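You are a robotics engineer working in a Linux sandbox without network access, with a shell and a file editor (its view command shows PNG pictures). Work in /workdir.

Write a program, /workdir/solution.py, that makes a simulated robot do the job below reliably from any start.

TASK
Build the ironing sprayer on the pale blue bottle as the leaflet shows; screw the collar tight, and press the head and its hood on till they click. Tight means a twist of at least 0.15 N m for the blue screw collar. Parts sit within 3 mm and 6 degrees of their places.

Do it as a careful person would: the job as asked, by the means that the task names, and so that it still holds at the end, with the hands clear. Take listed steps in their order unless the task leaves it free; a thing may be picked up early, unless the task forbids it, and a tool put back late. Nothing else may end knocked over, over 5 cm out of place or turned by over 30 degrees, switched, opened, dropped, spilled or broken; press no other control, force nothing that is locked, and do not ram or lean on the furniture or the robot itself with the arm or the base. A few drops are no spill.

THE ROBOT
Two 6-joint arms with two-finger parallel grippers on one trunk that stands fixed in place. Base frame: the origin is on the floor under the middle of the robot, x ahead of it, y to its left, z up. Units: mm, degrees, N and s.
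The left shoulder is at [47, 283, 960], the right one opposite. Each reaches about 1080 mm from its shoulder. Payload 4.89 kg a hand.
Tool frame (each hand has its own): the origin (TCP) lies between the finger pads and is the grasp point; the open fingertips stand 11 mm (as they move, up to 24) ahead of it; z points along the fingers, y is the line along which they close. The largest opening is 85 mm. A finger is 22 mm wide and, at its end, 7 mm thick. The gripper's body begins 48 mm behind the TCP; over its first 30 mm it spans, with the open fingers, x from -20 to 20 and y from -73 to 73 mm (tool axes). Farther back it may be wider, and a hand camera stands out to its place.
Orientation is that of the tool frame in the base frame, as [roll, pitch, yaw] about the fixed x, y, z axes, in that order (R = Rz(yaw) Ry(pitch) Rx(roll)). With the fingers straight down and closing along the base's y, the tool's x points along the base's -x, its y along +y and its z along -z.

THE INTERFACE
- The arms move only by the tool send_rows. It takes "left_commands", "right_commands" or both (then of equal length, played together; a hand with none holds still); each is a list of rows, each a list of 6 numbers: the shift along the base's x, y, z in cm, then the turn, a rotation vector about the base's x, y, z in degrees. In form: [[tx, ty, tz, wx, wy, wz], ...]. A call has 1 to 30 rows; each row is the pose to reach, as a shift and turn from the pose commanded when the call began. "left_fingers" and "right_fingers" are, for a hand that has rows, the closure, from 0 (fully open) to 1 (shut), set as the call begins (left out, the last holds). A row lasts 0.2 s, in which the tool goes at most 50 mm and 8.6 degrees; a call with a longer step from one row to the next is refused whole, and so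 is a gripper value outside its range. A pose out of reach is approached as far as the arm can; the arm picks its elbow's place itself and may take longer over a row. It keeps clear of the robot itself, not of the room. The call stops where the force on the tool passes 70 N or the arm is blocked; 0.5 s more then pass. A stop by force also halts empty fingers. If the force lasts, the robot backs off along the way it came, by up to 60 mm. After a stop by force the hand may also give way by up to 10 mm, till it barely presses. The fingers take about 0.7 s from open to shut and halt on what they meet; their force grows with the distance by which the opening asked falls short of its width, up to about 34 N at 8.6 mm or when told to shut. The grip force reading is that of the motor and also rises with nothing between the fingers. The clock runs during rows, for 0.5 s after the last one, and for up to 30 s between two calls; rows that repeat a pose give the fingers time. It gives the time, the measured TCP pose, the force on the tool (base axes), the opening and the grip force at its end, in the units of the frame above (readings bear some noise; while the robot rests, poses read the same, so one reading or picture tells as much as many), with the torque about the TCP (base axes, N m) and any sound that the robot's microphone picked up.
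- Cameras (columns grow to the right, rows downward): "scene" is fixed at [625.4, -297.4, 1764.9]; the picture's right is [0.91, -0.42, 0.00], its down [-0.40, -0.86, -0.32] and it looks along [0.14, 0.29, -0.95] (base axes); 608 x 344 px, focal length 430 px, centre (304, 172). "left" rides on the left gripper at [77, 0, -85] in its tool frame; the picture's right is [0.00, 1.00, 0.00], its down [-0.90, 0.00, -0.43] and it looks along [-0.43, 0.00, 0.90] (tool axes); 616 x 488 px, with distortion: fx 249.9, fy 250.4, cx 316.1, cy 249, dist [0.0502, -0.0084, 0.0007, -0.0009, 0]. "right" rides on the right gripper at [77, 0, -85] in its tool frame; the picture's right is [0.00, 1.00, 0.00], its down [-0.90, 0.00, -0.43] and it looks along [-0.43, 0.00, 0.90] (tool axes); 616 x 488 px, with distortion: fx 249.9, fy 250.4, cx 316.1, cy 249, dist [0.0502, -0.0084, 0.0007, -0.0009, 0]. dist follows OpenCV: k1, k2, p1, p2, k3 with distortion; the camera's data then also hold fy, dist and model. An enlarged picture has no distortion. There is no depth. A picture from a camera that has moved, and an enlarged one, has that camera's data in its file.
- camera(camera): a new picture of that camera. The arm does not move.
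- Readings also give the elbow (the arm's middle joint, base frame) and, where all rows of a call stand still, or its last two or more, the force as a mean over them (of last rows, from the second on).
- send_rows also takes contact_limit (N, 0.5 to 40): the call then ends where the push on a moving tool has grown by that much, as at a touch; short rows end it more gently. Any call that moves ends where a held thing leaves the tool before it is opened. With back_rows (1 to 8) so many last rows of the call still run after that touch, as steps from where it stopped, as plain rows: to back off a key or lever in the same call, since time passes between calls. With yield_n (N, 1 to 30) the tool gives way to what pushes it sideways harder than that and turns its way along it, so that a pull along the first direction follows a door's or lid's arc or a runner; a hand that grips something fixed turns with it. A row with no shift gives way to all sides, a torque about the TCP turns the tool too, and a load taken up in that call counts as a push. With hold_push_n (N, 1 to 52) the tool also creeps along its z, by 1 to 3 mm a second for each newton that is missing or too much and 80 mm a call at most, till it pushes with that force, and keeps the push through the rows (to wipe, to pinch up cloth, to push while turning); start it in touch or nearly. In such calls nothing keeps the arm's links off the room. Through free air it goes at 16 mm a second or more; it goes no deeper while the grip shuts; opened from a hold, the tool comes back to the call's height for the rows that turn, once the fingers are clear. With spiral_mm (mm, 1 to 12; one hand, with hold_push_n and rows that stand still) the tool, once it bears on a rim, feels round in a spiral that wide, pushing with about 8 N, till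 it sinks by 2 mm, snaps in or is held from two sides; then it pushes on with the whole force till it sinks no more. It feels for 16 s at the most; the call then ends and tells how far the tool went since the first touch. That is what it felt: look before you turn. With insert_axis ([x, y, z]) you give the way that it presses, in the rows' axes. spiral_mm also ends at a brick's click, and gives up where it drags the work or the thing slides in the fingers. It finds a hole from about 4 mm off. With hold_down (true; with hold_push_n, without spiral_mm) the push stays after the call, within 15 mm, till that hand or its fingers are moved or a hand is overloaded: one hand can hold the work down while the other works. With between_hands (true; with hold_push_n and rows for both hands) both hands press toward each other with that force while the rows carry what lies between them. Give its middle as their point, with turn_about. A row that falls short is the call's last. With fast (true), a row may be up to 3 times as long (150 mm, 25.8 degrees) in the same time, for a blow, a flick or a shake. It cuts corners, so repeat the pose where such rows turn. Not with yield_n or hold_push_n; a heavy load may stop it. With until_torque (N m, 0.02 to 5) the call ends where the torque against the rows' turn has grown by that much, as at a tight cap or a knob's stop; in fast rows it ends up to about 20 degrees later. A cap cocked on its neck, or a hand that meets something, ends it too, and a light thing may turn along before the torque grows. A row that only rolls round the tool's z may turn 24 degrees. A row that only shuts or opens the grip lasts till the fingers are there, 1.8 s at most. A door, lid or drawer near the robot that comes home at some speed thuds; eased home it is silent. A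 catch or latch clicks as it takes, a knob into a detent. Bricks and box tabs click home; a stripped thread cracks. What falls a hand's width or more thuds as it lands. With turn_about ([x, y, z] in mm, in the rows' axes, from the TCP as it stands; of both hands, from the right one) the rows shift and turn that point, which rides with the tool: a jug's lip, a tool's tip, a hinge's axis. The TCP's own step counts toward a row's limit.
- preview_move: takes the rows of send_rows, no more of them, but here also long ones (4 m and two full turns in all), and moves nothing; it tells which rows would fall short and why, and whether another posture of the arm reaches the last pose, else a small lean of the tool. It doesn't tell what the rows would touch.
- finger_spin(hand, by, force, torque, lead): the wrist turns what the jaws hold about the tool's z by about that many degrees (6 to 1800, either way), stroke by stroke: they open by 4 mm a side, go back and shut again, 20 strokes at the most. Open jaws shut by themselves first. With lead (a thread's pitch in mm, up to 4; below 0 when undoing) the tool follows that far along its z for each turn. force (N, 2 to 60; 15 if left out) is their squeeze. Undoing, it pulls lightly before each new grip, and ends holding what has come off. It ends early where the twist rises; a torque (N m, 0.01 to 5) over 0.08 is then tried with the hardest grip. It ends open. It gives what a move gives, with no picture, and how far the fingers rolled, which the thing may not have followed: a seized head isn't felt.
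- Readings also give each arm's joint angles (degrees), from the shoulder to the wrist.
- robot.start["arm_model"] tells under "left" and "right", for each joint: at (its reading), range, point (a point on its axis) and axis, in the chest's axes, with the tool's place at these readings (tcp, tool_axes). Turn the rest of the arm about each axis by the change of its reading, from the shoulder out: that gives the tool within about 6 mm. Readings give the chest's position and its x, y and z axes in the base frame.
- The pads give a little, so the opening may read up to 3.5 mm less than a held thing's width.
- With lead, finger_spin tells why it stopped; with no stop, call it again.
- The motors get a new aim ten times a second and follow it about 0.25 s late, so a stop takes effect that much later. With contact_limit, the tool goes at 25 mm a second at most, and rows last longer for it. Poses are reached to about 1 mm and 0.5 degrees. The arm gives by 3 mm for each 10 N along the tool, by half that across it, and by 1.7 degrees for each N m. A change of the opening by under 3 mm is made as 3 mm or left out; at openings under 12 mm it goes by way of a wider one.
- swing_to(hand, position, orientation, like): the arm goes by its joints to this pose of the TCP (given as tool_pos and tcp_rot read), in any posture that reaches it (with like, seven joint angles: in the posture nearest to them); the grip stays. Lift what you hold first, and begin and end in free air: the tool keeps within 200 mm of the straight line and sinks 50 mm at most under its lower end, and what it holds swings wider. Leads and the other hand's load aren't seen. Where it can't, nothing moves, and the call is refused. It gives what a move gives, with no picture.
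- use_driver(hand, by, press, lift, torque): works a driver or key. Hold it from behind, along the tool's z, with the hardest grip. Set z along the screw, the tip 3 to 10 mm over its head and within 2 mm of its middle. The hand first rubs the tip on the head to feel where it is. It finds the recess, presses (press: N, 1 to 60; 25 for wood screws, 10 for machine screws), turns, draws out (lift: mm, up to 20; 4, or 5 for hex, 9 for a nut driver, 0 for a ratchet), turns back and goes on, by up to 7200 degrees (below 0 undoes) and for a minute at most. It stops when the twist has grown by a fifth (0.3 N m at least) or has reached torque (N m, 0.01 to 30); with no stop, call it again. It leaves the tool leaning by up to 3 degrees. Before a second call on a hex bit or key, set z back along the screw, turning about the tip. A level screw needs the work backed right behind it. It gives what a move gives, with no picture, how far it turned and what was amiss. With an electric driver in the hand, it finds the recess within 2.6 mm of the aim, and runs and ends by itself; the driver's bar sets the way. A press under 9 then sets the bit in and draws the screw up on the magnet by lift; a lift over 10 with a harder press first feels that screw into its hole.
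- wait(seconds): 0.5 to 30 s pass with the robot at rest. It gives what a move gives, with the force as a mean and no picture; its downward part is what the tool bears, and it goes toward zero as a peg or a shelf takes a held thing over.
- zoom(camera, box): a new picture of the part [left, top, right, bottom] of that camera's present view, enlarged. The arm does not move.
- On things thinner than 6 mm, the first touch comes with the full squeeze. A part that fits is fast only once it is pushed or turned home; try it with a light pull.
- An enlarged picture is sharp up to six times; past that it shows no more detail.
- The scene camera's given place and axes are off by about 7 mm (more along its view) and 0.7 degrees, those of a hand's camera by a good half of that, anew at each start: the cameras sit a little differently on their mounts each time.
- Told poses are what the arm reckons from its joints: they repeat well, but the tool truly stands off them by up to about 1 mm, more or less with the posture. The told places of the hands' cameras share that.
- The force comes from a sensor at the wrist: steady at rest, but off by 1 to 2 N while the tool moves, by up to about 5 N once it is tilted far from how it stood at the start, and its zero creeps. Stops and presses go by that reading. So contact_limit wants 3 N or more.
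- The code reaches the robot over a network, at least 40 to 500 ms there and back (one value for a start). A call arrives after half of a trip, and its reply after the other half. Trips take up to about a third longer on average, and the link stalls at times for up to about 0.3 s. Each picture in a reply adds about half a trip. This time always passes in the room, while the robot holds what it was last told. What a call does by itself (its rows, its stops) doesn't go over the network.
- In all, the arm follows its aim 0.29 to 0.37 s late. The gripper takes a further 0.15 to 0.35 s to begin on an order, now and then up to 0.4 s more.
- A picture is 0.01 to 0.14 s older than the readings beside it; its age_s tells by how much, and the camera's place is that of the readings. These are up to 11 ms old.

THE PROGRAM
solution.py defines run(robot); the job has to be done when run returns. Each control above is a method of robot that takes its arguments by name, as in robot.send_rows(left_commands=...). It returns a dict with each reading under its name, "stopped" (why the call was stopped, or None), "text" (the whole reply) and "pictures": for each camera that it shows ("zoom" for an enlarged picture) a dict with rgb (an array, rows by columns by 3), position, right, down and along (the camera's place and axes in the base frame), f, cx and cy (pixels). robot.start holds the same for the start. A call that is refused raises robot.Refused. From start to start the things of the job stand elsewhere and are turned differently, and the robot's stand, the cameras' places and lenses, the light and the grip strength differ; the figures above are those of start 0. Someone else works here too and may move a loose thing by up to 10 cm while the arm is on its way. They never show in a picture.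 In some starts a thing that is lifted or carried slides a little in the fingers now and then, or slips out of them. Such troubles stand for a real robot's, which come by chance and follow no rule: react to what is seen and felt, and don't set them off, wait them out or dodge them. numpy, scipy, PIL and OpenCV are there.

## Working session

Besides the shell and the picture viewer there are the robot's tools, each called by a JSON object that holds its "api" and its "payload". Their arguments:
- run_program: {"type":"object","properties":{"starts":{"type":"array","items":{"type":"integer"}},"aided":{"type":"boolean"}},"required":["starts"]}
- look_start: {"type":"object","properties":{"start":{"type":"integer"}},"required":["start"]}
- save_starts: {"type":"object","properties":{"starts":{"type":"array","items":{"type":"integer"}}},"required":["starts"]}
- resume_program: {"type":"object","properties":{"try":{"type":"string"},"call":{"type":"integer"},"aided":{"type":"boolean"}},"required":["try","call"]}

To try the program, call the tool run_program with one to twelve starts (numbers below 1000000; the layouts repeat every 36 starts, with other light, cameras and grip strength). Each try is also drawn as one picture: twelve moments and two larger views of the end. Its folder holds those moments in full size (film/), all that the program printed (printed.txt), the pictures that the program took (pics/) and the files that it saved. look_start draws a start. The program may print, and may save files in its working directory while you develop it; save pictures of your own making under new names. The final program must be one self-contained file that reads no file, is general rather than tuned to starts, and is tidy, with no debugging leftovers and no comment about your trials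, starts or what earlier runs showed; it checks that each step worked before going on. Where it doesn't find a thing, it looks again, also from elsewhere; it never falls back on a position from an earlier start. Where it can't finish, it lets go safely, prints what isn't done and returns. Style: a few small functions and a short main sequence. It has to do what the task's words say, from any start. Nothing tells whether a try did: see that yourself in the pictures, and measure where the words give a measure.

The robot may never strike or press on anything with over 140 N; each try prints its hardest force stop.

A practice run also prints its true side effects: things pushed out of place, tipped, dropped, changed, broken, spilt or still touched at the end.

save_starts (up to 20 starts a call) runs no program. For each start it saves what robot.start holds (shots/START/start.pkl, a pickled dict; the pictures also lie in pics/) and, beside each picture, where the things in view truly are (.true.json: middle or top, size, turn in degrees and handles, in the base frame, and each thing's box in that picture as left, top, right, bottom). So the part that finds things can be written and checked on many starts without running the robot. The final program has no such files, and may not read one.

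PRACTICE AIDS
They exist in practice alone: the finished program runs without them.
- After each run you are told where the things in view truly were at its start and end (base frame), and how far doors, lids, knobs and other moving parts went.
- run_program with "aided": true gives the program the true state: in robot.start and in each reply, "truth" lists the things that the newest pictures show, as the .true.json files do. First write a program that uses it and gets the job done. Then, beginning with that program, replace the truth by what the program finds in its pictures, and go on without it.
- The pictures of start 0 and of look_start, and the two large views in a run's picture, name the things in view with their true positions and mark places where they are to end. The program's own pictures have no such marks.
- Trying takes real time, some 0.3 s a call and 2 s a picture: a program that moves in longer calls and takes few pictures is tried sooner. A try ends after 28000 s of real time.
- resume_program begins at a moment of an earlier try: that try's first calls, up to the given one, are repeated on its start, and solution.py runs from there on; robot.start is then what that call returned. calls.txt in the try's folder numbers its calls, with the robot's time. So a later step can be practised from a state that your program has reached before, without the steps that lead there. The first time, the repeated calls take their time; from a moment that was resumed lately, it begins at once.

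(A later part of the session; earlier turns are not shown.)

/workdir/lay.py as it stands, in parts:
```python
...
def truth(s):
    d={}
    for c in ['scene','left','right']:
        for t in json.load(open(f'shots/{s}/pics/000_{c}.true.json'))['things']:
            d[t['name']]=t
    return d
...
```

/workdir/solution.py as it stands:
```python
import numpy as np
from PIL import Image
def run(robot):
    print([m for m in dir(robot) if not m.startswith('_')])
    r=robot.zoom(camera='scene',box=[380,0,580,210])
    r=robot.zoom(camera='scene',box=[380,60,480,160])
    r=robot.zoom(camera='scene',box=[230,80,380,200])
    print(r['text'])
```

View /workdir/runs/004_start0/film.png

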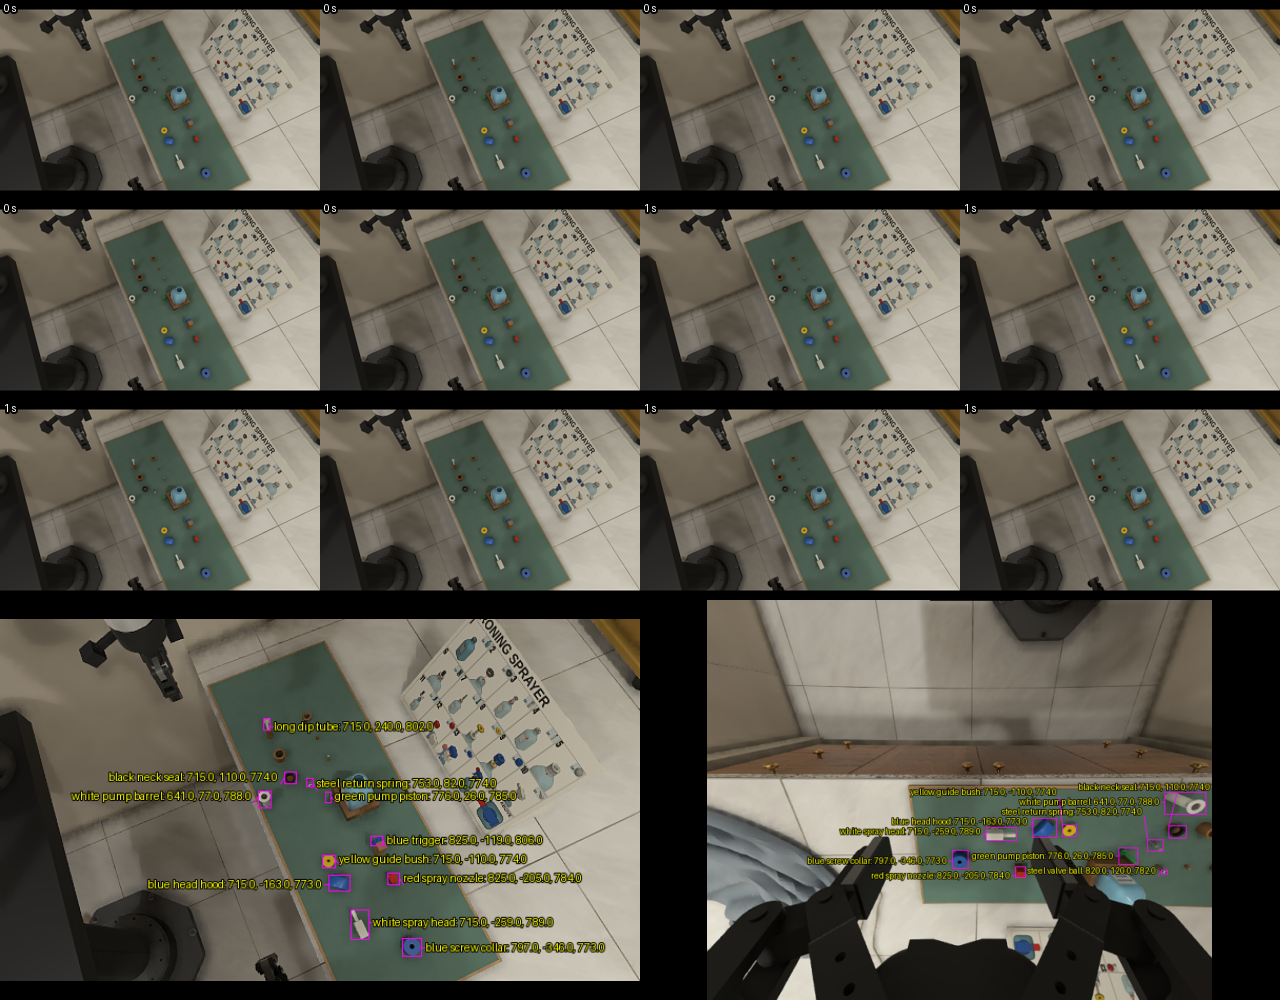

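```bash
cd /workdir; mkdir -p dev; cat > dev/base.py <<'E'
import numpy as np, cv2
from PIL import Image
from scipy.spatial.transform import Rotation as Rot
DOWN = np.diag([-1.0, 1.0, -1.0])
def rz(a): return Rot.from_euler('z', a, degrees=True).as_matrix()
def ry(a): return Rot.from_euler('y', a, degrees=True).as_matrix()
def rx(a): return Rot.from_euler('x', a, degrees=True).as_matrix()
CAM = np.array([77.,0,-85])
class Arm:
    def __init__(s, robot, hand):
        s.robot, s.hand = robot, hand
        s.r = robot.start
        s.p = np.array(s.r[hand+'_tool_pos']); s.R = Rot.from_euler('xyz', s.r[hand+'_tcp_rot'], degrees=True).as_matrix()
    def meas(s):
        return np.array(s.r[s.hand+'_tool_pos']), Rot.from_euler('xyz', s.r[s.hand+'_tcp_rot'], degrees=True).as_matrix()
    def go(s, p=None, R=None, step=40, turn=8, fingers=None, hold=0, **kw):
        p = s.p if p is None else np.array(p, float); R = s.R if R is None else R
        d = p - s.p; w = Rot.from_matrix(R @ s.R.T).as_rotvec(degrees=True)
        n = max(1, int(np.ceil(max(np.linalg.norm(d)/step, np.linalg.norm(w)/turn))))
        if n > 28:
            s.go(s.p + d/2, Rot.from_rotvec(w/2, degrees=True).as_matrix() @ s.R, step, turn, fingers, **kw)
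            return s.go(p, R, step, turn, fingers, hold, **kw)
        rows = [[*(d*k/n/10), *(w*k/n)] for k in range(1, n+1)]
        rows += [rows[-1]]*hold
        a = {s.hand+'_commands': [[float(x) for x in r] for r in rows]}
        if fingers is not None: a[s.hand+'_fingers'] = fingers
        s.r = s.robot.send_rows(**a, **kw)
        s.p, s.R = p, R
        if s.r['stopped']:
            print('STOP', s.r['stopped']); s.p, s.R = s.meas()
        return s.r
    def zoom(s, box, name=None):
        pic = s.robot.zoom(camera=s.hand, box=[int(b) for b in box])['pictures']['zoom']
        if name: Image.fromarray(pic['rgb']).save(name+'.png')
        return pic
    def cam(s, name=None):
        pic = s.robot.camera(camera=s.hand)['pictures'][s.hand]
        if name: Image.fromarray(pic['rgb']).save(name+'.png')
        return pic
def project(pic, P):
    d = np.asarray(P, float) - pic['position']
    z = d @ pic['along']
    return np.stack([pic['cx'] + pic['f']*(d @ pic['right'])/z, pic['cy'] + pic.get('fy', pic['f'])*(d @ pic['down'])/z], -1)
E
cat dev/base.py > solution.py; cat >> solution.py <<'E'
def run(robot):
    a=Arm(robot,'right')
    r=a.go([800,-30,1080], ry(-45)@DOWN)
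    print(r['text'], r['pictures'].keys())
    pic=a.cam('leaf')
    for i,y in enumerate([130,50,-30,-110,-190]):
        for j,(x,z) in enumerate([(1150,930),(1125,865),(1100,800)]):
            u,v=project(pic,[x,y,z])
            a.zoom([u-45,v-36,u+45,v+36],f'leaf_{j}_{i}')
E
```

```text
(no output)
```

{"api": "run_program", "payload": {"starts": [0], "aided": true}}

```text
start 0: the program ran to its end; ended at 9 s after 17 calls; force stops 0; side effects: none; picture: runs/005_start0/film.png
truly, at the start (base frame, mm): black neck seal middle [715.0, 110.0, 774.0], turned -90.0 degrees; white pump barrel middle [641.0, 77.0, 788.0], turned 15.0 degrees; long dip tube middle [715.0, 240.0, 802.0], turned -90.0 degrees; steel valve ball middle [820.0, 120.0, 782.0], turned -90.0 degrees; steel return spring middle [753.0, 82.0, 774.0], turned 171.0 degrees; green pump piston middle [776.0, 26.0, 785.0], turned 33.0 degrees; yellow guide bush middle [715.0, -110.0, 774.0], turned -90.0 degrees; blue trigger middle [825.0, -119.0, 806.0], turned -90.0 degrees; red spray nozzle middle [825.0, -205.0, 784.0], turned -90.0 degrees; blue screw collar middle [797.0, -346.0, 773.0], turned 172.0 degrees; white spray head middle [715.0, -259.0, 789.0], turned -90.0 degrees; blue head hood middle [715.0, -163.0, 773.0], turned -37.0 degrees
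truly, at the end (base frame, mm): black neck seal middle [715.0, 110.0, 774.0], turned -90.0 degrees; white pump barrel middle [641.0, 77.0, 788.0], turned 15.0 degrees; long dip tube middle [715.0, 240.0, 802.0], turned -90.0 degrees; steel return spring middle [753.0, 82.0, 774.0], turned 171.0 degrees; green pump piston middle [776.0, 26.0, 785.0], turned 33.0 degrees; yellow guide bush middle [715.0, -110.0, 774.0], turned -90.0 degrees; blue trigger middle [825.0, -119.0, 806.0], turned -90.0 degrees; red spray nozzle middle [825.0, -205.0, 784.0], turned -90.0 degrees; blue screw collar middle [797.0, -346.0, 773.0], turned 172.0 degrees; white spray head middle [715.0, -259.0, 789.0], turned -90.0 degrees; blue head hood middle [715.0, -163.0, 773.0], turned -37.0 degrees; pale blue sprayer bottle middle [835.0, 0.0, 824.0], turned -90.0 degrees; sprayer work board middle [790.0, 0.0, 794.0], turned -90.0 degrees; sprayer leaflet middle [1160.0, 0.0, 883.0], turned -90.0 degrees
t: 3.0
left_tool_pos: [566.6, 236.0, 1111.3]
left_tcp_rot: [180.0, -0.1, -179.9]
left_force: [-0.1, 0.2, -0.3]
left_torque: [-0.03, -0.02, 0.0]
left_grip_width: 85.3
left_grasp_force: 0.1
left_joint angles: [5.6, 4.3, 0.0, 90.2, 94.4, 90.0, 5.6]
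left_elbow: [90.9, 410.0, 1383.9]
right_tool_pos: [799.7, -29.1, 1080.4]
right_tcp_rot: [179.8, 44.9, 179.8]
right_force: [0.7, 0.5, 1.3]
right_torque: [-0.03, 0.33, -0.08]
right_grip_width: 85.3
right_grasp_force: 0.0
right_joint angles: [23.3, 33.3, 0.0, 76.2, 152.0, 106.2, 17.1]
right_elbow: [272.2, -321.0, 1314.9]
right joints allow a turn about the tool's z of: [150.0, -190.0]
chest position: [0.1, -0.1, 960.1]
chest axes: [[1.0, 0.0001, 0.0], [-0.0001, 1.0, 0.0001], [0.0, -0.0001, 1.0]] dict_keys([])
```

```bash
cd /workdir; ls runs/005_start0; cat > dev/mont.py <<'E'
import sys
from PIL import Image
def mont(files,out,cols,scale=1.0,rot=0):
    ims=[Image.open(f).convert('RGB').rotate(rot) for f in files]
    ims=[i.resize((int(i.width*scale),int(i.height*scale)),Image.LANCZOS) for i in ims]
    w=max(i.width for i in ims);h=max(i.height for i in ims)
    W=Image.new('RGB',(w*cols,h*((len(ims)+cols-1)//cols)))
    for k,i in enumerate(ims): W.paste(i,(w*(k%cols),h*(k//cols)))
    W.save(out)
if __name__=='__main__':
    mont(sys.argv[5:],sys.argv[1],int(sys.argv[2]),float(sys.argv[3]),int(sys.argv[4]))
E
python3 dev/mont.py pics/m1.png 4 0.7 180 runs/005_start0/leaf*.png
```

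```text
calls.txt
film
film.png
leaf.png
leaf_0_0.png
leaf_0_1.png
leaf_0_2.png
leaf_0_3.png
leaf_0_4.png
leaf_1_0.png
leaf_1_1.png
leaf_1_2.png
leaf_1_3.png
leaf_1_4.png
leaf_2_0.png
leaf_2_1.png
leaf_2_2.png
leaf_2_3.png
leaf_2_4.png
pics
printed.txt
solution.py
```

View /workdir/pics/m1.png

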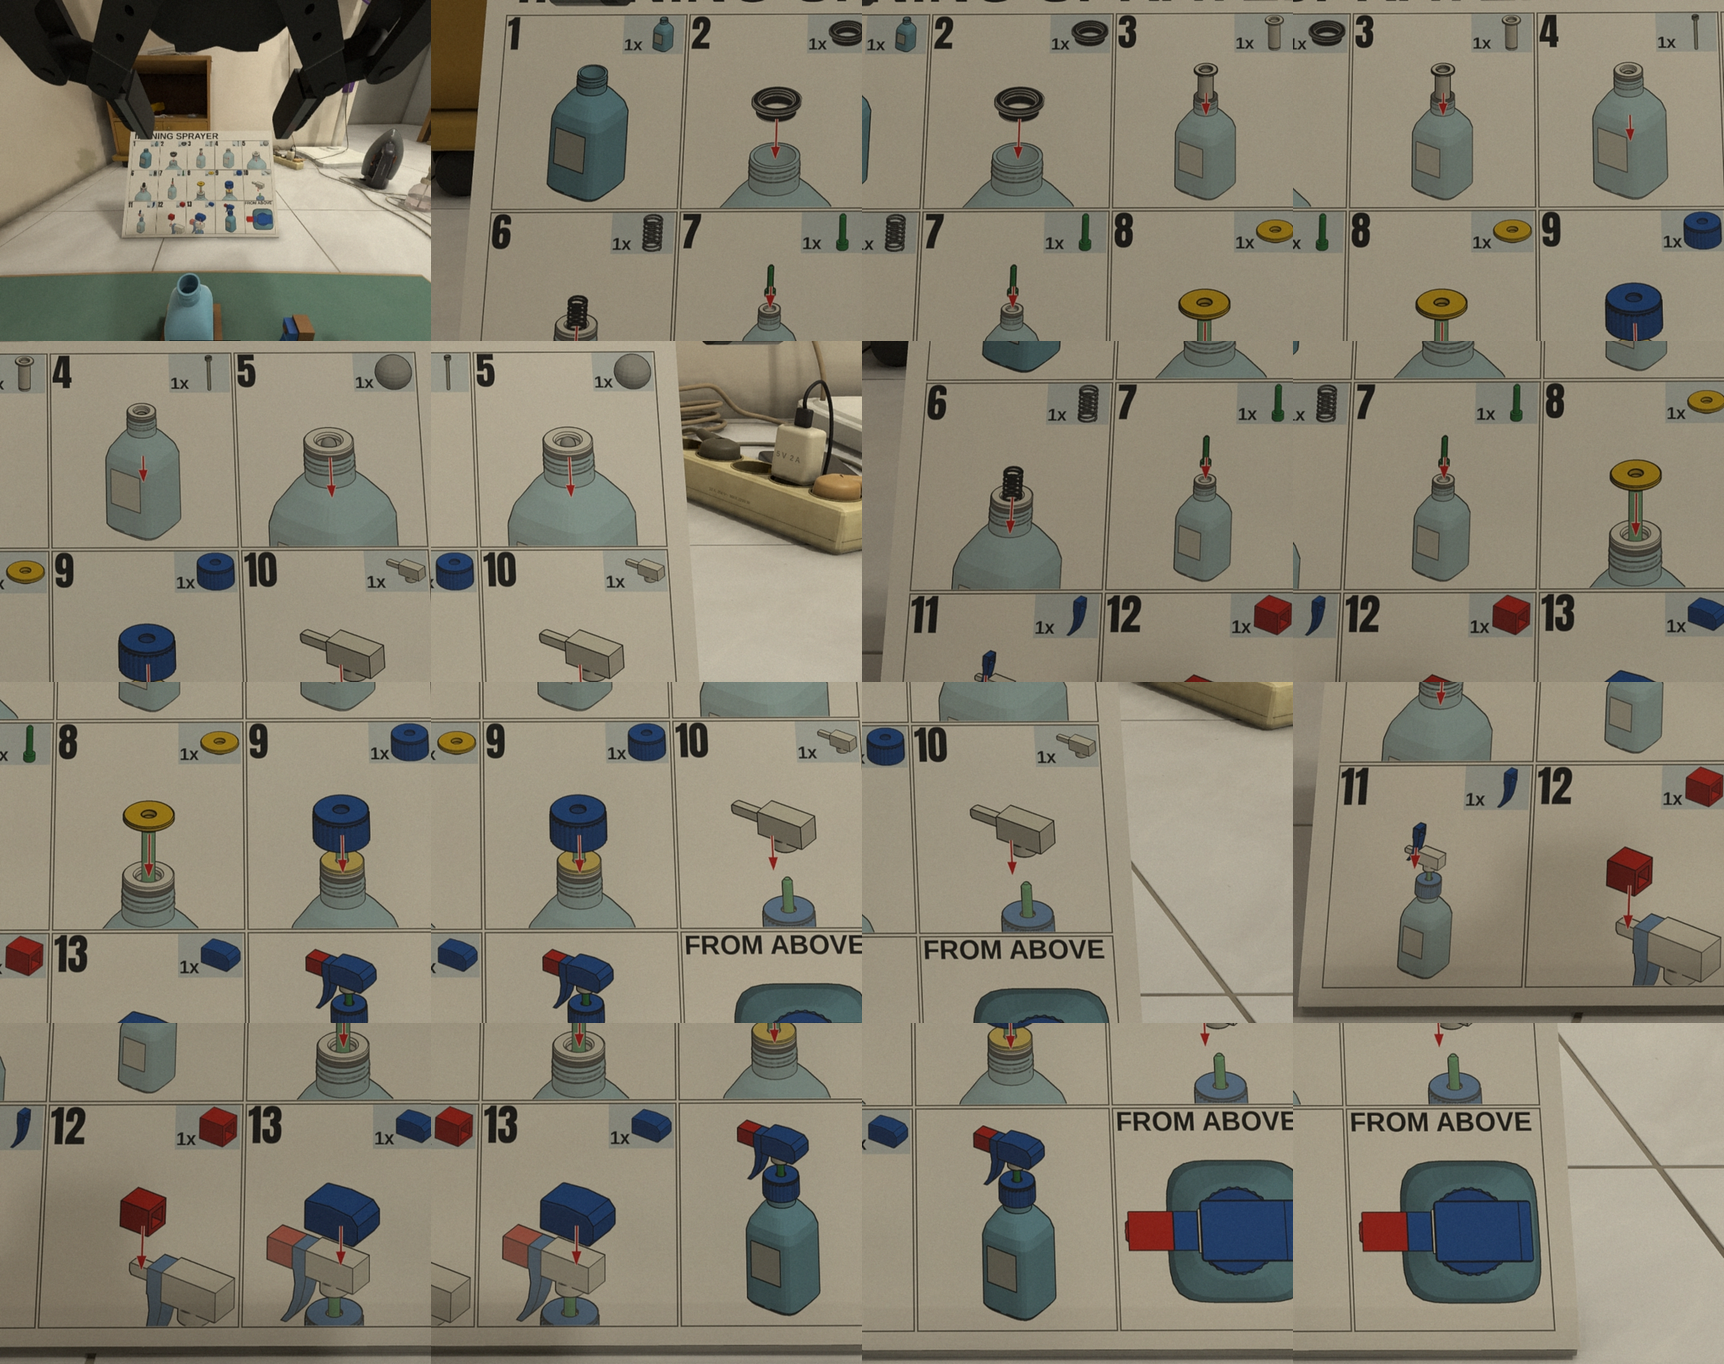

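```bash
cd /workdir; cat >> dev/base.py <<'E'
def view_pose(target, R, dist, up=15):
    """TCP position putting target at dist from the camera, 'up' degrees above the picture's centre."""
    a = np.radians(-25.4 + up)
    d = np.array([np.sin(a), 0, np.cos(a)])
    return np.array(target, float) - R @ (CAM + dist*d)
def shot(a, P, name, mag=6):
    p, R = a.meas()
    c = p + R@CAM
    pic = dict(position=c, right=R@[0,1,0], down=R@[-.9035,0,-.4287], along=R@[-.4287,0,.9035], f=249.9, cx=316.1, cy=249)
    u, v = project(pic, P)
    w, h = 308/mag, 244/mag
    return a.zoom([u-w, v-h, u+w, v+h], name)
E
cat dev/base.py > solution.py; cat >> solution.py <<'E'
def run(robot):
    a=Arm(robot,'right'); l=Arm(robot,'left')
    l.go([450,450,1111])
    T={'seal':[715,110,774],'barrel':[641,77,788],'tube':[715,240,802],'ball':[820,120,782],'spring':[753,82,774],'piston':[776,26,785],'bush':[715,-110,774],'trigger':[825,-119,806],'nozzle':[825,-205,784],'collar':[797,-346,773],'head':[715,-259,789],'hood':[715,-163,773],'neck':[835,0,880]}
    for n in ['collar','head','hood','nozzle','trigger','bush','neck','piston','spring','ball','seal','barrel','tube']:
        P=np.array(T[n],float)
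        R=ry(-45)@DOWN
        p=view_pose(P,R,290 if n!='neck' else 200)
        a.go(p,R,hold=2)
        shot(a,P,'s_'+n,6 if n!='tube' else 4)
    for n in ['collar','head','hood','nozzle','trigger','bush','neck','piston','spring','ball','seal','barrel','tube'][::-1]:
        P=np.array(T[n],float)
        R=ry(10)@DOWN
        p=view_pose(P,R,250 if n!='neck' else 150)
        a.go(p,R,hold=2)
        shot(a,P,'t_'+n)
E
```

```text
(no output)
```

{"api": "run_program", "payload": {"starts": [0]}}

```text
start 0: the program ran to its end; ended at 63 s after 53 calls; force stops 0; side effects: none; picture: runs/006_start0/film.png
truly, at the start (base frame, mm): black neck seal middle [715.0, 110.0, 774.0], turned -90.0 degrees; white pump barrel middle [641.0, 77.0, 788.0], turned 15.0 degrees; long dip tube middle [715.0, 240.0, 802.0], turned -90.0 degrees; steel valve ball middle [820.0, 120.0, 782.0], turned -90.0 degrees; steel return spring middle [753.0, 82.0, 774.0], turned 171.0 degrees; green pump piston middle [776.0, 26.0, 785.0], turned 33.0 degrees; yellow guide bush middle [715.0, -110.0, 774.0], turned -90.0 degrees; blue trigger middle [825.0, -119.0, 806.0], turned -90.0 degrees; red spray nozzle middle [825.0, -205.0, 784.0], turned -90.0 degrees; blue screw collar middle [797.0, -346.0, 773.0], turned 172.0 degrees; white spray head middle [715.0, -259.0, 789.0], turned -90.0 degrees; blue head hood middle [715.0, -163.0, 773.0], turned -37.0 degrees
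truly, at the end (base frame, mm): black neck seal middle [715.0, 110.0, 774.0], turned -90.0 degrees; white pump barrel middle [641.0, 77.0, 788.0], turned 15.0 degrees; long dip tube middle [715.0, 240.0, 802.0], turned -90.0 degrees; steel return spring middle [753.0, 82.0, 774.0], turned 171.0 degrees; green pump piston middle [776.0, 26.0, 785.0], turned 33.0 degrees; yellow guide bush middle [715.0, -110.0, 774.0], turned -90.0 degrees; blue trigger middle [825.0, -119.0, 806.0], turned -90.0 degrees; red spray nozzle middle [825.0, -205.0, 784.0], turned -90.0 degrees; blue screw collar middle [797.0, -346.0, 773.0], turned 172.0 degrees; white spray head middle [715.0, -259.0, 789.0], turned -90.0 degrees; blue head hood middle [715.0, -163.0, 773.0], turned -37.0 degrees; pale blue sprayer bottle middle [835.0, 0.0, 824.0], turned -90.0 degrees; sprayer work board middle [790.0, 0.0, 794.0], turned -90.0 degrees
truly, parts that move: top left built-in cupboard drawer slides from 0 (shut) to 353 (open) mm: 0 at the start, 0 to 0 on the way, 0 at the end
STOP stopped in row 7 (left hand): the arm was blocked (forearm on something outside); the commanded pose is now the measured one
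```

```bash
cd /workdir/runs/006_start0; python3 ../../dev/mont.py ../../pics/m1.png 4 0.75 180 s_{collar,head,hood,nozzle,trigger,bush,neck,piston,spring,ball,seal,barrel}.png;  python3 ../../dev/mont.py ../../pics/m2.png 4 0.75 180 t_{collar,head,hood,nozzle,trigger,bush,neck,piston,spring,ball,seal,barrel}.png; python3 ../../dev/mont.py ../../pics/m3.png 2 1 180 s_tube.png t_tube.png
```

```text
(no output)
```

View /workdir/pics/m1.png

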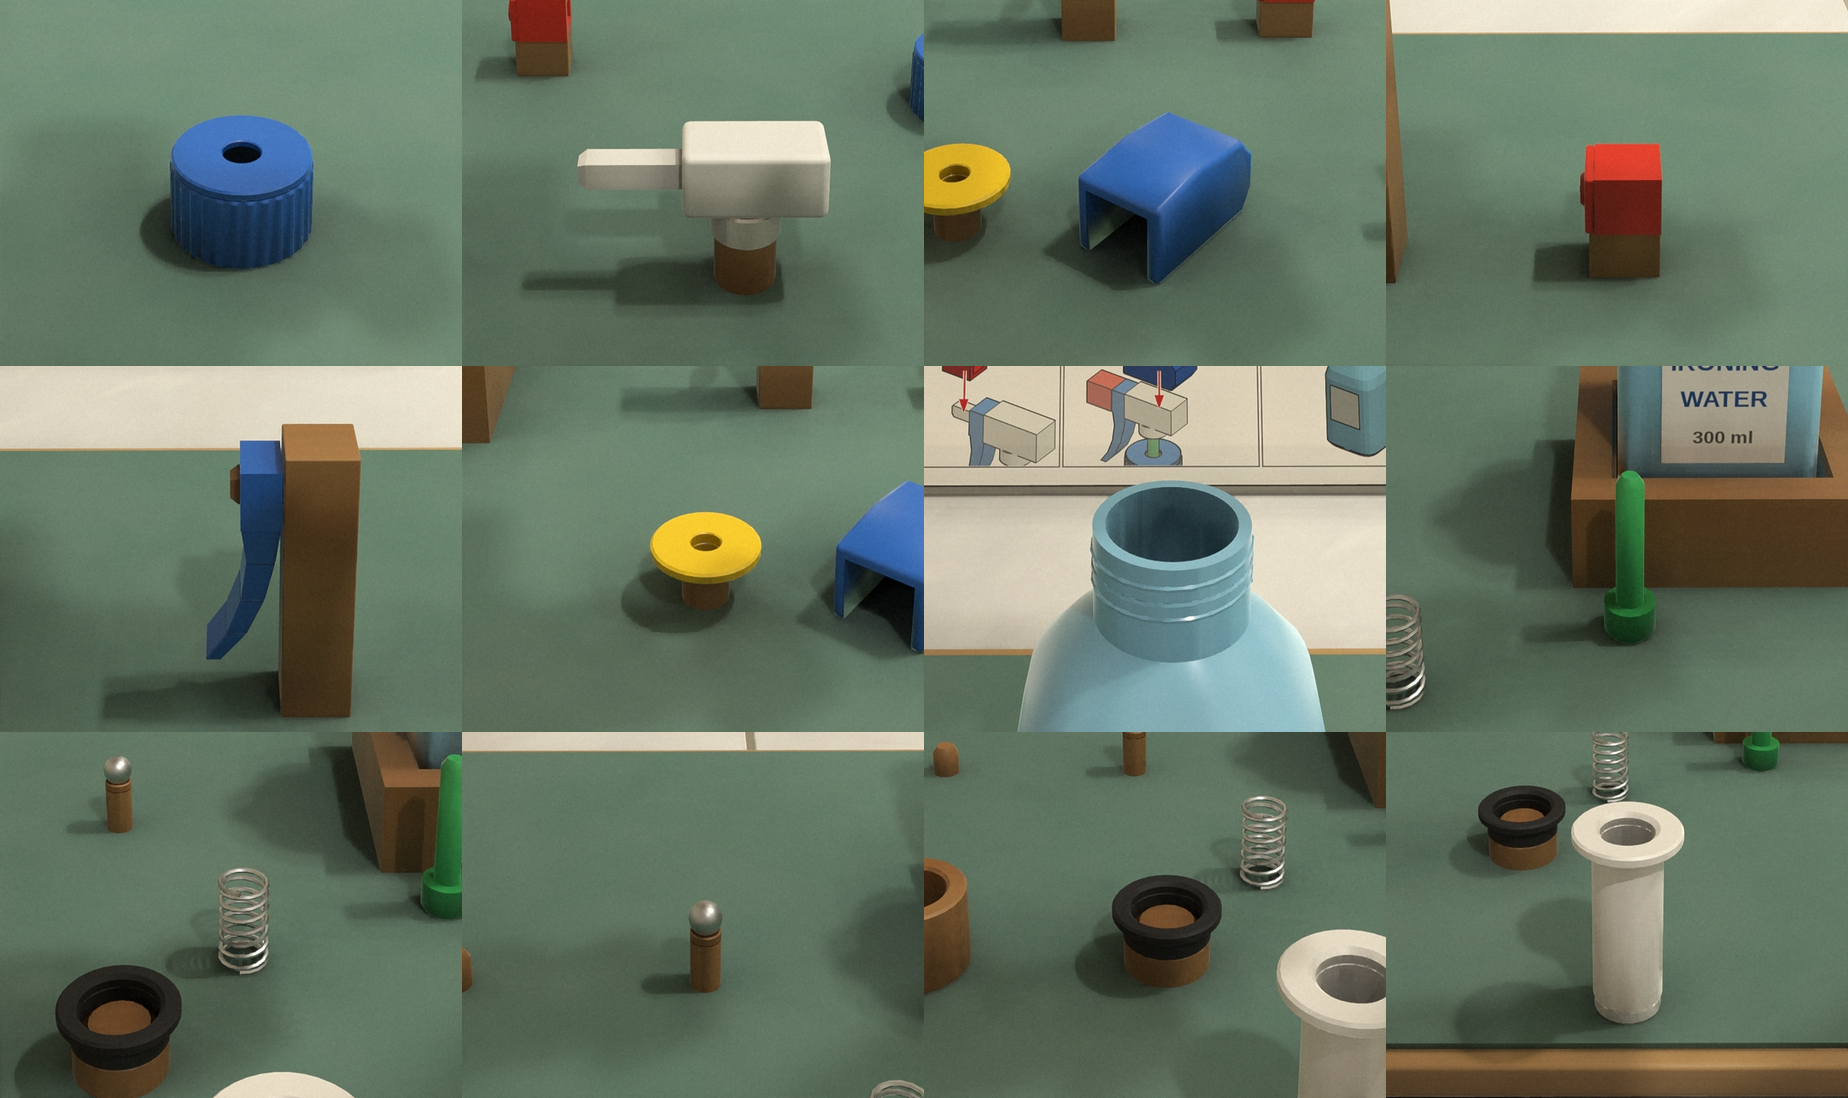

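View /workdir/pics/m2.png

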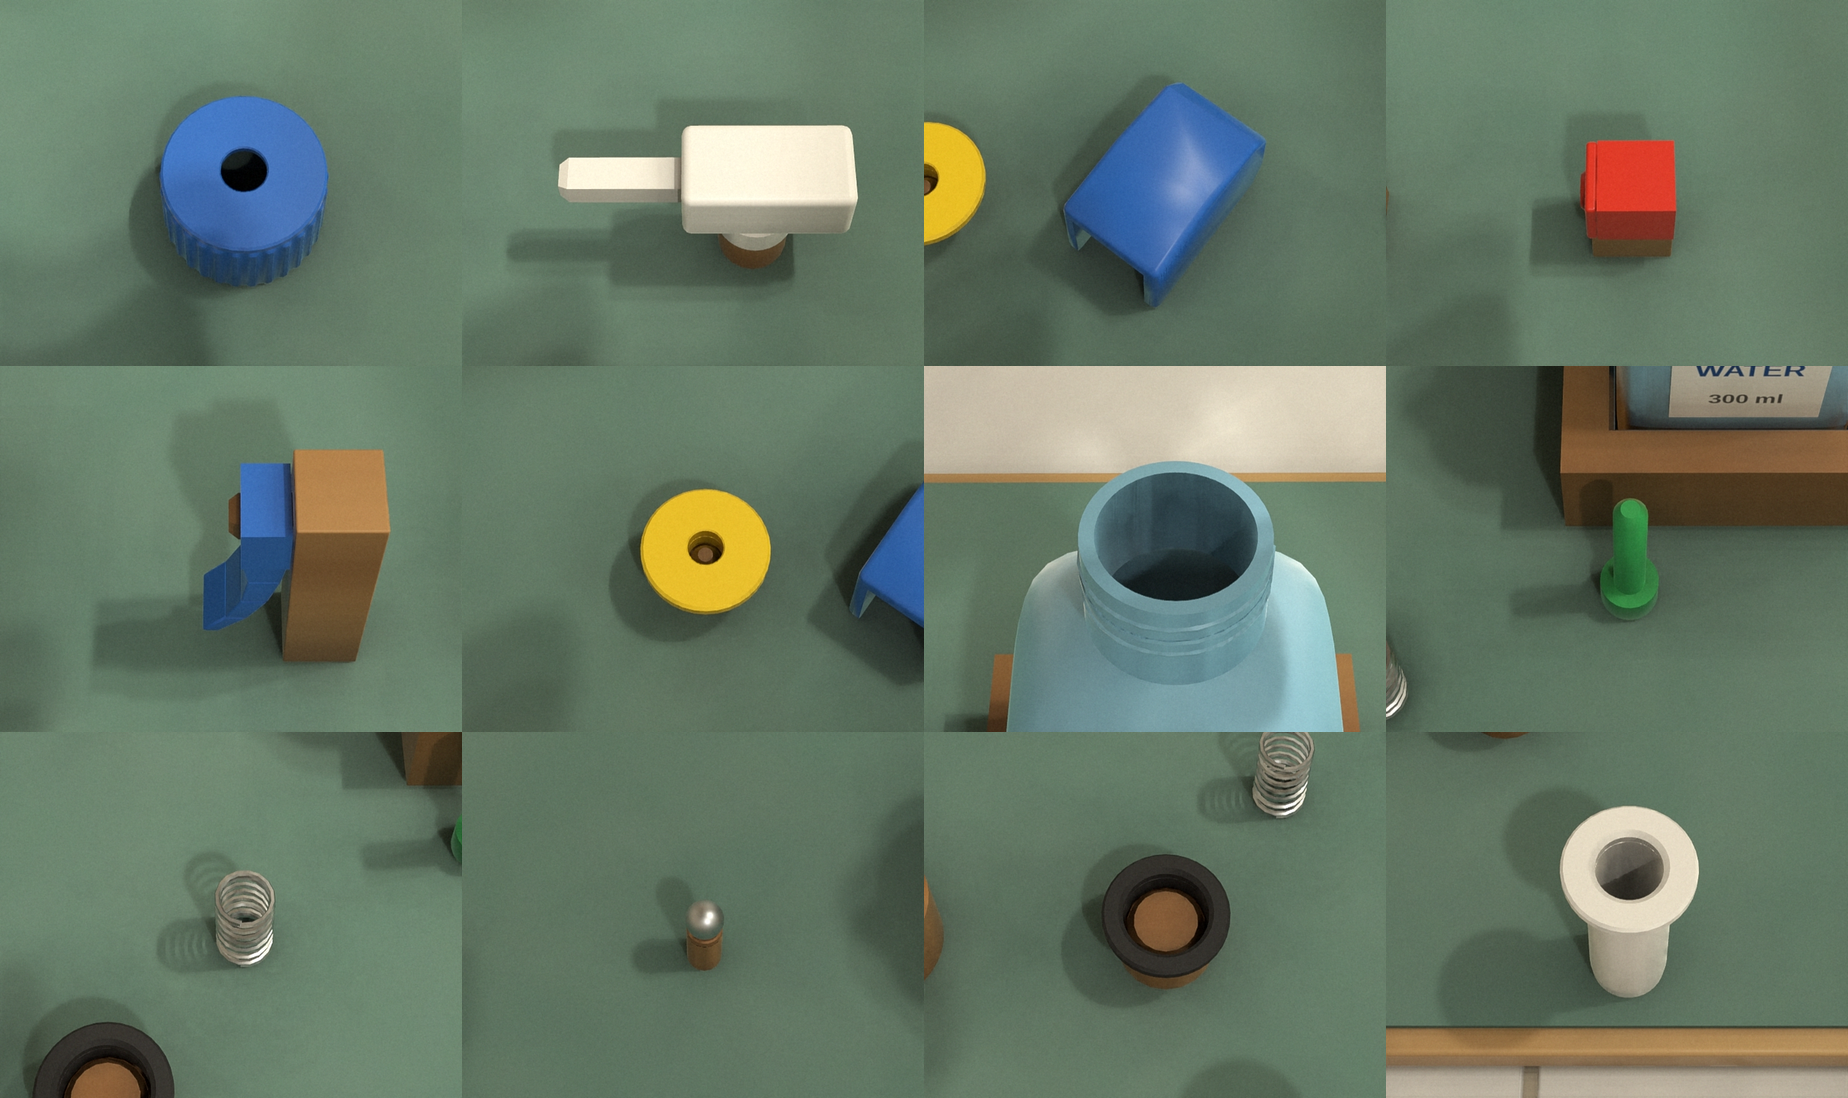

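View /workdir/pics/m3.png

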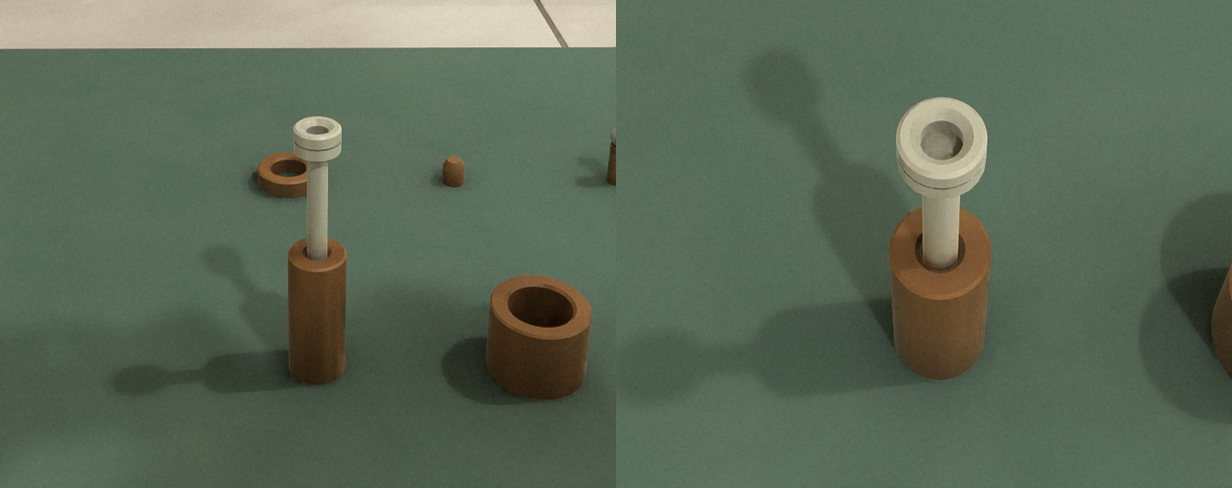

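```bash
cd /workdir; python3 -c "
import pickle,numpy as np
from lay import truth
for s in range(36):
    d=truth(s)
    b=np.array(d['yellow guide bush']['centre'])+[120,110,0] if 'yellow guide bush' in d else np.array(d['white spray head']['centre'])+[120,259,0]
    S=pickle.load(open(f'shots/{s}/start.pkl','rb'))
    m=S['arm_model']
    L=np.array(m['left']['point'][0]);R=np.array(m['right']['point'][0])
    print(s,b[:2],S['chest position'],L,R,'dL %.0f dR %.0f'%(np.linalg.norm((b-L)[:2]),np.linalg.norm((b-R)[:2])),S['left_tool_pos'],S['right_tool_pos'],S['pictures']['left']['f'],S['pictures']['right']['f'],S['pictures']['right']['cx'],S['pictures']['right']['rgb'].shape)
"
```

```text
0 [835.   0.] [0.1, -0.1, 960.1] [ 60. 420.   0.] [  60. -420.    0.] dL 881 dR 881 [566.6, 235.9, 1111.3] [551.2, -334.4, 1062.5] 249.9 249.9 316.1 (488, 616, 3)
1 [785. 100.] [0.1, -0.0, 960.0] [ 60. 420.   0.] [  60. -420.    0.] dL 792 dR 892 [586.2, 378.5, 1057.7] [532.7, -174.2, 1126.3] 249.9 249.9 316.1 (488, 616, 3)
2 [885.  50.] [0.1, -0.2, 960.0] [ 60. 420.   0.] [  60. -420.    0.] dL 904 dR 949 [600.1, 278.3, 1134.5] [539.3, -152.9, 1137.0] 249.9 249.9 316.1 (488, 616, 3)
3 [885. 100.] [-0.0, -0.1, 960.0] [ 60. 420.   0.] [  60. -420.    0.] dL 885 dR 975 [565.0, 347.0, 1068.5] [528.4, -187.4, 1071.8] 249.9 249.9 316.1 (488, 616, 3)
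4 [885. 100.] [-0.0, 0.0, 960.0] [ 60. 420.   0.] [  60. -420.    0.] dL 885 dR 975 [656.1, 405.2, 1041.8] [563.5, -231.9, 1054.8] 249.9 249.9 316.1 (488, 616, 3)
5 [785.   0.] [0.0, -0.2, 959.9] [ 60. 420.   0.] [  60. -420.    0.] dL 838 dR 838 [601.7, 315.5, 1057.9] [496.5, -260.9, 1111.5] 249.9 249.9 316.1 (488, 616, 3)
6 [885.  50.] [0.1, 0.0, 960.0] [ 60. 420.   0.] [  60. -420.    0.] dL 904 dR 949 [571.0, 215.8, 1068.3] [595.2, -189.4, 1095.8] 249.9 249.9 316.1 (488, 616, 3)
7 [885.  50.] [0.0, 0.0, 959.9] [ 60. 420.   0.] [  60. -420.    0.] dL 904 dR 949 [559.8, 300.2, 1118.5] [665.8, -344.4, 1055.1] 249.9 249.9 316.1 (488, 616, 3)
8 [935.  50.] [0.3, -0.1, 960.0] [ 60. 420.   0.] [  60. -420.    0.] dL 950 dR 993 [611.3, 329.9, 1124.1] [535.4, -165.2, 1094.2] 249.9 249.9 316.1 (488, 616, 3)
9 [835. 150.] [0.1, -0.1, 960.0] [ 60. 420.   0.] [  60. -420.    0.] dL 821 dR 962 [521.9, 393.9, 1146.4] [468.5, -73.8, 1130.6] 249.9 249.9 316.1 (488, 616, 3)
10 [835.   0.] [0.1, 0.0, 960.0] [ 60. 420.   0.] [  60. -420.    0.] dL 881 dR 881 [615.2, 221.3, 1064.1] [646.7, -299.5, 1079.4] 249.9 249.9 316.1 (488, 616, 3)
11 [835.   0.] [-0.1, 0.2, 960.0] [ 60. 420.   0.] [  60. -420.    0.] dL 881 dR 881 [530.3, 181.6, 1141.6] [656.5, -215.5, 1056.0] 249.9 249.9 316.1 (488, 616, 3)
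12 [885. 150.] [-0.0, 0.0, 959.9] [ 60. 420.   0.] [  60. -420.    0.] dL 868 dR 1003 [550.8, 409.1, 1041.6] [535.9, -164.0, 1135.1] 249.9 249.9 316.1 (488, 616, 3)
13 [835. 150.] [-0.0, 0.1, 960.2] [ 60. 420.   0.] [  60. -420.    0.] dL 821 dR 962 [705.7, 378.0, 1041.8] [468.6, -73.9, 1131.0] 249.9 249.9 316.1 (488, 616, 3)
14 [885.   0.] [-0.1, 0.2, 960.0] [ 60. 420.   0.] [  60. -420.    0.] dL 926 dR 926 [536.4, 163.4, 1047.2] [618.9, -245.8, 1053.1] 249.9 249.9 316.1 (488, 616, 3)
15 [885.   0.] [-0.1, 0.0, 960.0] [ 60. 420.   0.] [  60. -420.    0.] dL 926 dR 926 [543.5, 138.2, 1106.2] [543.5, -322.1, 1121.9] 249.9 249.9 316.1 (488, 616, 3)
16 [885.   0.] [0.0, 0.1, 960.1] [ 60. 420.   0.] [  60. -420.    0.] dL 926 dR 926 [521.8, 205.4, 1127.5] [556.7, -232.5, 1047.3] 249.9 249.9 316.1 (488, 616, 3)
17 [935.  50.] [-0.1, -0.2, 960.0] [ 60. 420.   0.] [  60. -420.    0.] dL 950 dR 993 [497.0, 259.5, 1129.5] [577.0, -261.9, 1089.2] 249.9 249.9 316.1 (488, 616, 3)
18 [885. 100.] [0.1, -0.2, 959.9] [ 60. 420.   0.] [  60. -420.    0.] dL 885 dR 975 [623.2, 280.4, 1066.0] [528.6, -186.9, 1106.1] 249.9 249.9 316.1 (488, 616, 3)
19 [785. 100.] [0.2, -0.0, 960.0] [ 60. 420.   0.] [  60. -420.    0.] dL 792 dR 892 [582.6, 327.6, 1051.8] [543.4, -137.2, 1072.0] 249.9 249.9 316.1 (488, 616, 3)
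20 [835. 150.] [-0.2, 0.1, 960.1] [ 60. 420.   0.] [  60. -420.    0.] dL 821 dR 962 [672.8, 373.0, 1059.5] [566.1, -189.0, 1111.7] 249.9 249.9 316.1 (488, 616, 3)
21 [835.   0.] [0.0, 0.1, 960.2] [ 60. 420.   0.] [  60. -420.    0.] dL 881 dR 881 [523.1, 200.9, 1116.0] [505.1, -243.5, 1115.9] 249.9 249.9 316.1 (488, 616, 3)
22 [785. 150.] [-0.0, -0.2, 960.0] [ 60. 420.   0.] [  60. -420.    0.] dL 774 dR 922 [611.5, 365.1, 1045.0] [578.8, -153.3, 1060.4] 249.9 249.9 316.1 (488, 616, 3)
23 [835. 100.] [0.1, -0.1, 960.0] [ 60. 420.   0.] [  60. -420.    0.] dL 838 dR 933 [623.0, 255.0, 1077.7] [581.7, -261.8, 1045.9] 249.9 249.9 316.1 (488, 616, 3)
24 [785.   0.] [-0.1, 0.2, 960.1] [ 60. 420.   0.] [  60. -420.    0.] dL 838 dR 838 [599.6, 255.1, 1104.5] [498.9, -254.7, 1101.1] 249.9 249.9 316.1 (488, 616, 3)
25 [835.  50.] [0.2, -0.2, 960.1] [ 60. 420.   0.] [  60. -420.    0.] dL 859 dR 906 [657.9, 291.2, 1042.7] [564.0, -215.7, 1046.8] 249.9 249.9 316.1 (488, 616, 3)
26 [785. 150.] [0.0, -0.1, 960.0] [ 60. 420.   0.] [  60. -420.    0.] dL 774 dR 922 [526.4, 286.6, 1043.5] [546.0, -125.6, 1038.9] 249.9 249.9 316.1 (488, 616, 3)
27 [785.   0.] [-0.2, -0.2, 960.0] [ 60. 420.   0.] [  60. -420.    0.] dL 838 dR 838 [525.2, 196.0, 1147.8] [512.5, -299.7, 1125.6] 249.9 249.9 316.1 (488, 616, 3)
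28 [835. 100.] [0.0, -0.1, 960.1] [ 60. 420.   0.] [  60. -420.    0.] dL 838 dR 933 [591.9, 266.4, 1061.3] [570.0, -183.4, 1071.3] 249.9 249.9 316.1 (488, 616, 3)
29 [935.   0.] [0.1, -0.1, 960.2] [ 60. 420.   0.] [  60. -420.    0.] dL 971 dR 971 [531.1, 179.0, 1145.6] [535.9, -268.8, 1141.8] 249.9 249.9 316.1 (488, 616, 3)
30 [835. 150.] [-0.1, -0.1, 960.0] [ 60. 420.   0.] [  60. -420.    0.] dL 821 dR 962 [545.4, 323.1, 1082.7] [529.3, -185.8, 1097.1] 249.9 249.9 316.1 (488, 616, 3)
31 [835.   0.] [-0.1, -0.0, 960.1] [ 60. 420.   0.] [  60. -420.    0.] dL 881 dR 881 [571.5, 194.5, 1040.0] [640.4, -395.6, 1130.2] 249.9 249.9 316.1 (488, 616, 3)
32 [835. 100.] [0.1, 0.0, 960.1] [ 60. 420.   0.] [  60. -420.    0.] dL 838 dR 933 [659.6, 427.2, 1049.3] [539.9, -151.3, 1050.9] 249.9 249.9 316.1 (488, 616, 3)
33 [785.  50.] [0.1, -0.0, 960.0] [ 60. 420.   0.] [  60. -420.    0.] dL 814 dR 864 [691.5, 306.4, 1046.7] [539.4, -152.1, 1126.2] 249.9 249.9 316.1 (488, 616, 3)
34 [835. 100.] [0.1, 0.0, 960.1] [ 60. 420.   0.] [  60. -420.    0.] dL 838 dR 933 [636.3, 365.1, 1120.6] [527.2, -190.3, 1104.1] 249.9 249.9 316.1 (488, 616, 3)
35 [835. 100.] [-0.1, -0.1, 959.9] [ 60. 420.   0.] [  60. -420.    0.] dL 838 dR 933 [567.9, 250.4, 1066.3] [516.3, -219.4, 1133.9] 249.9 249.9 316.1 (488, 616, 3)
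```

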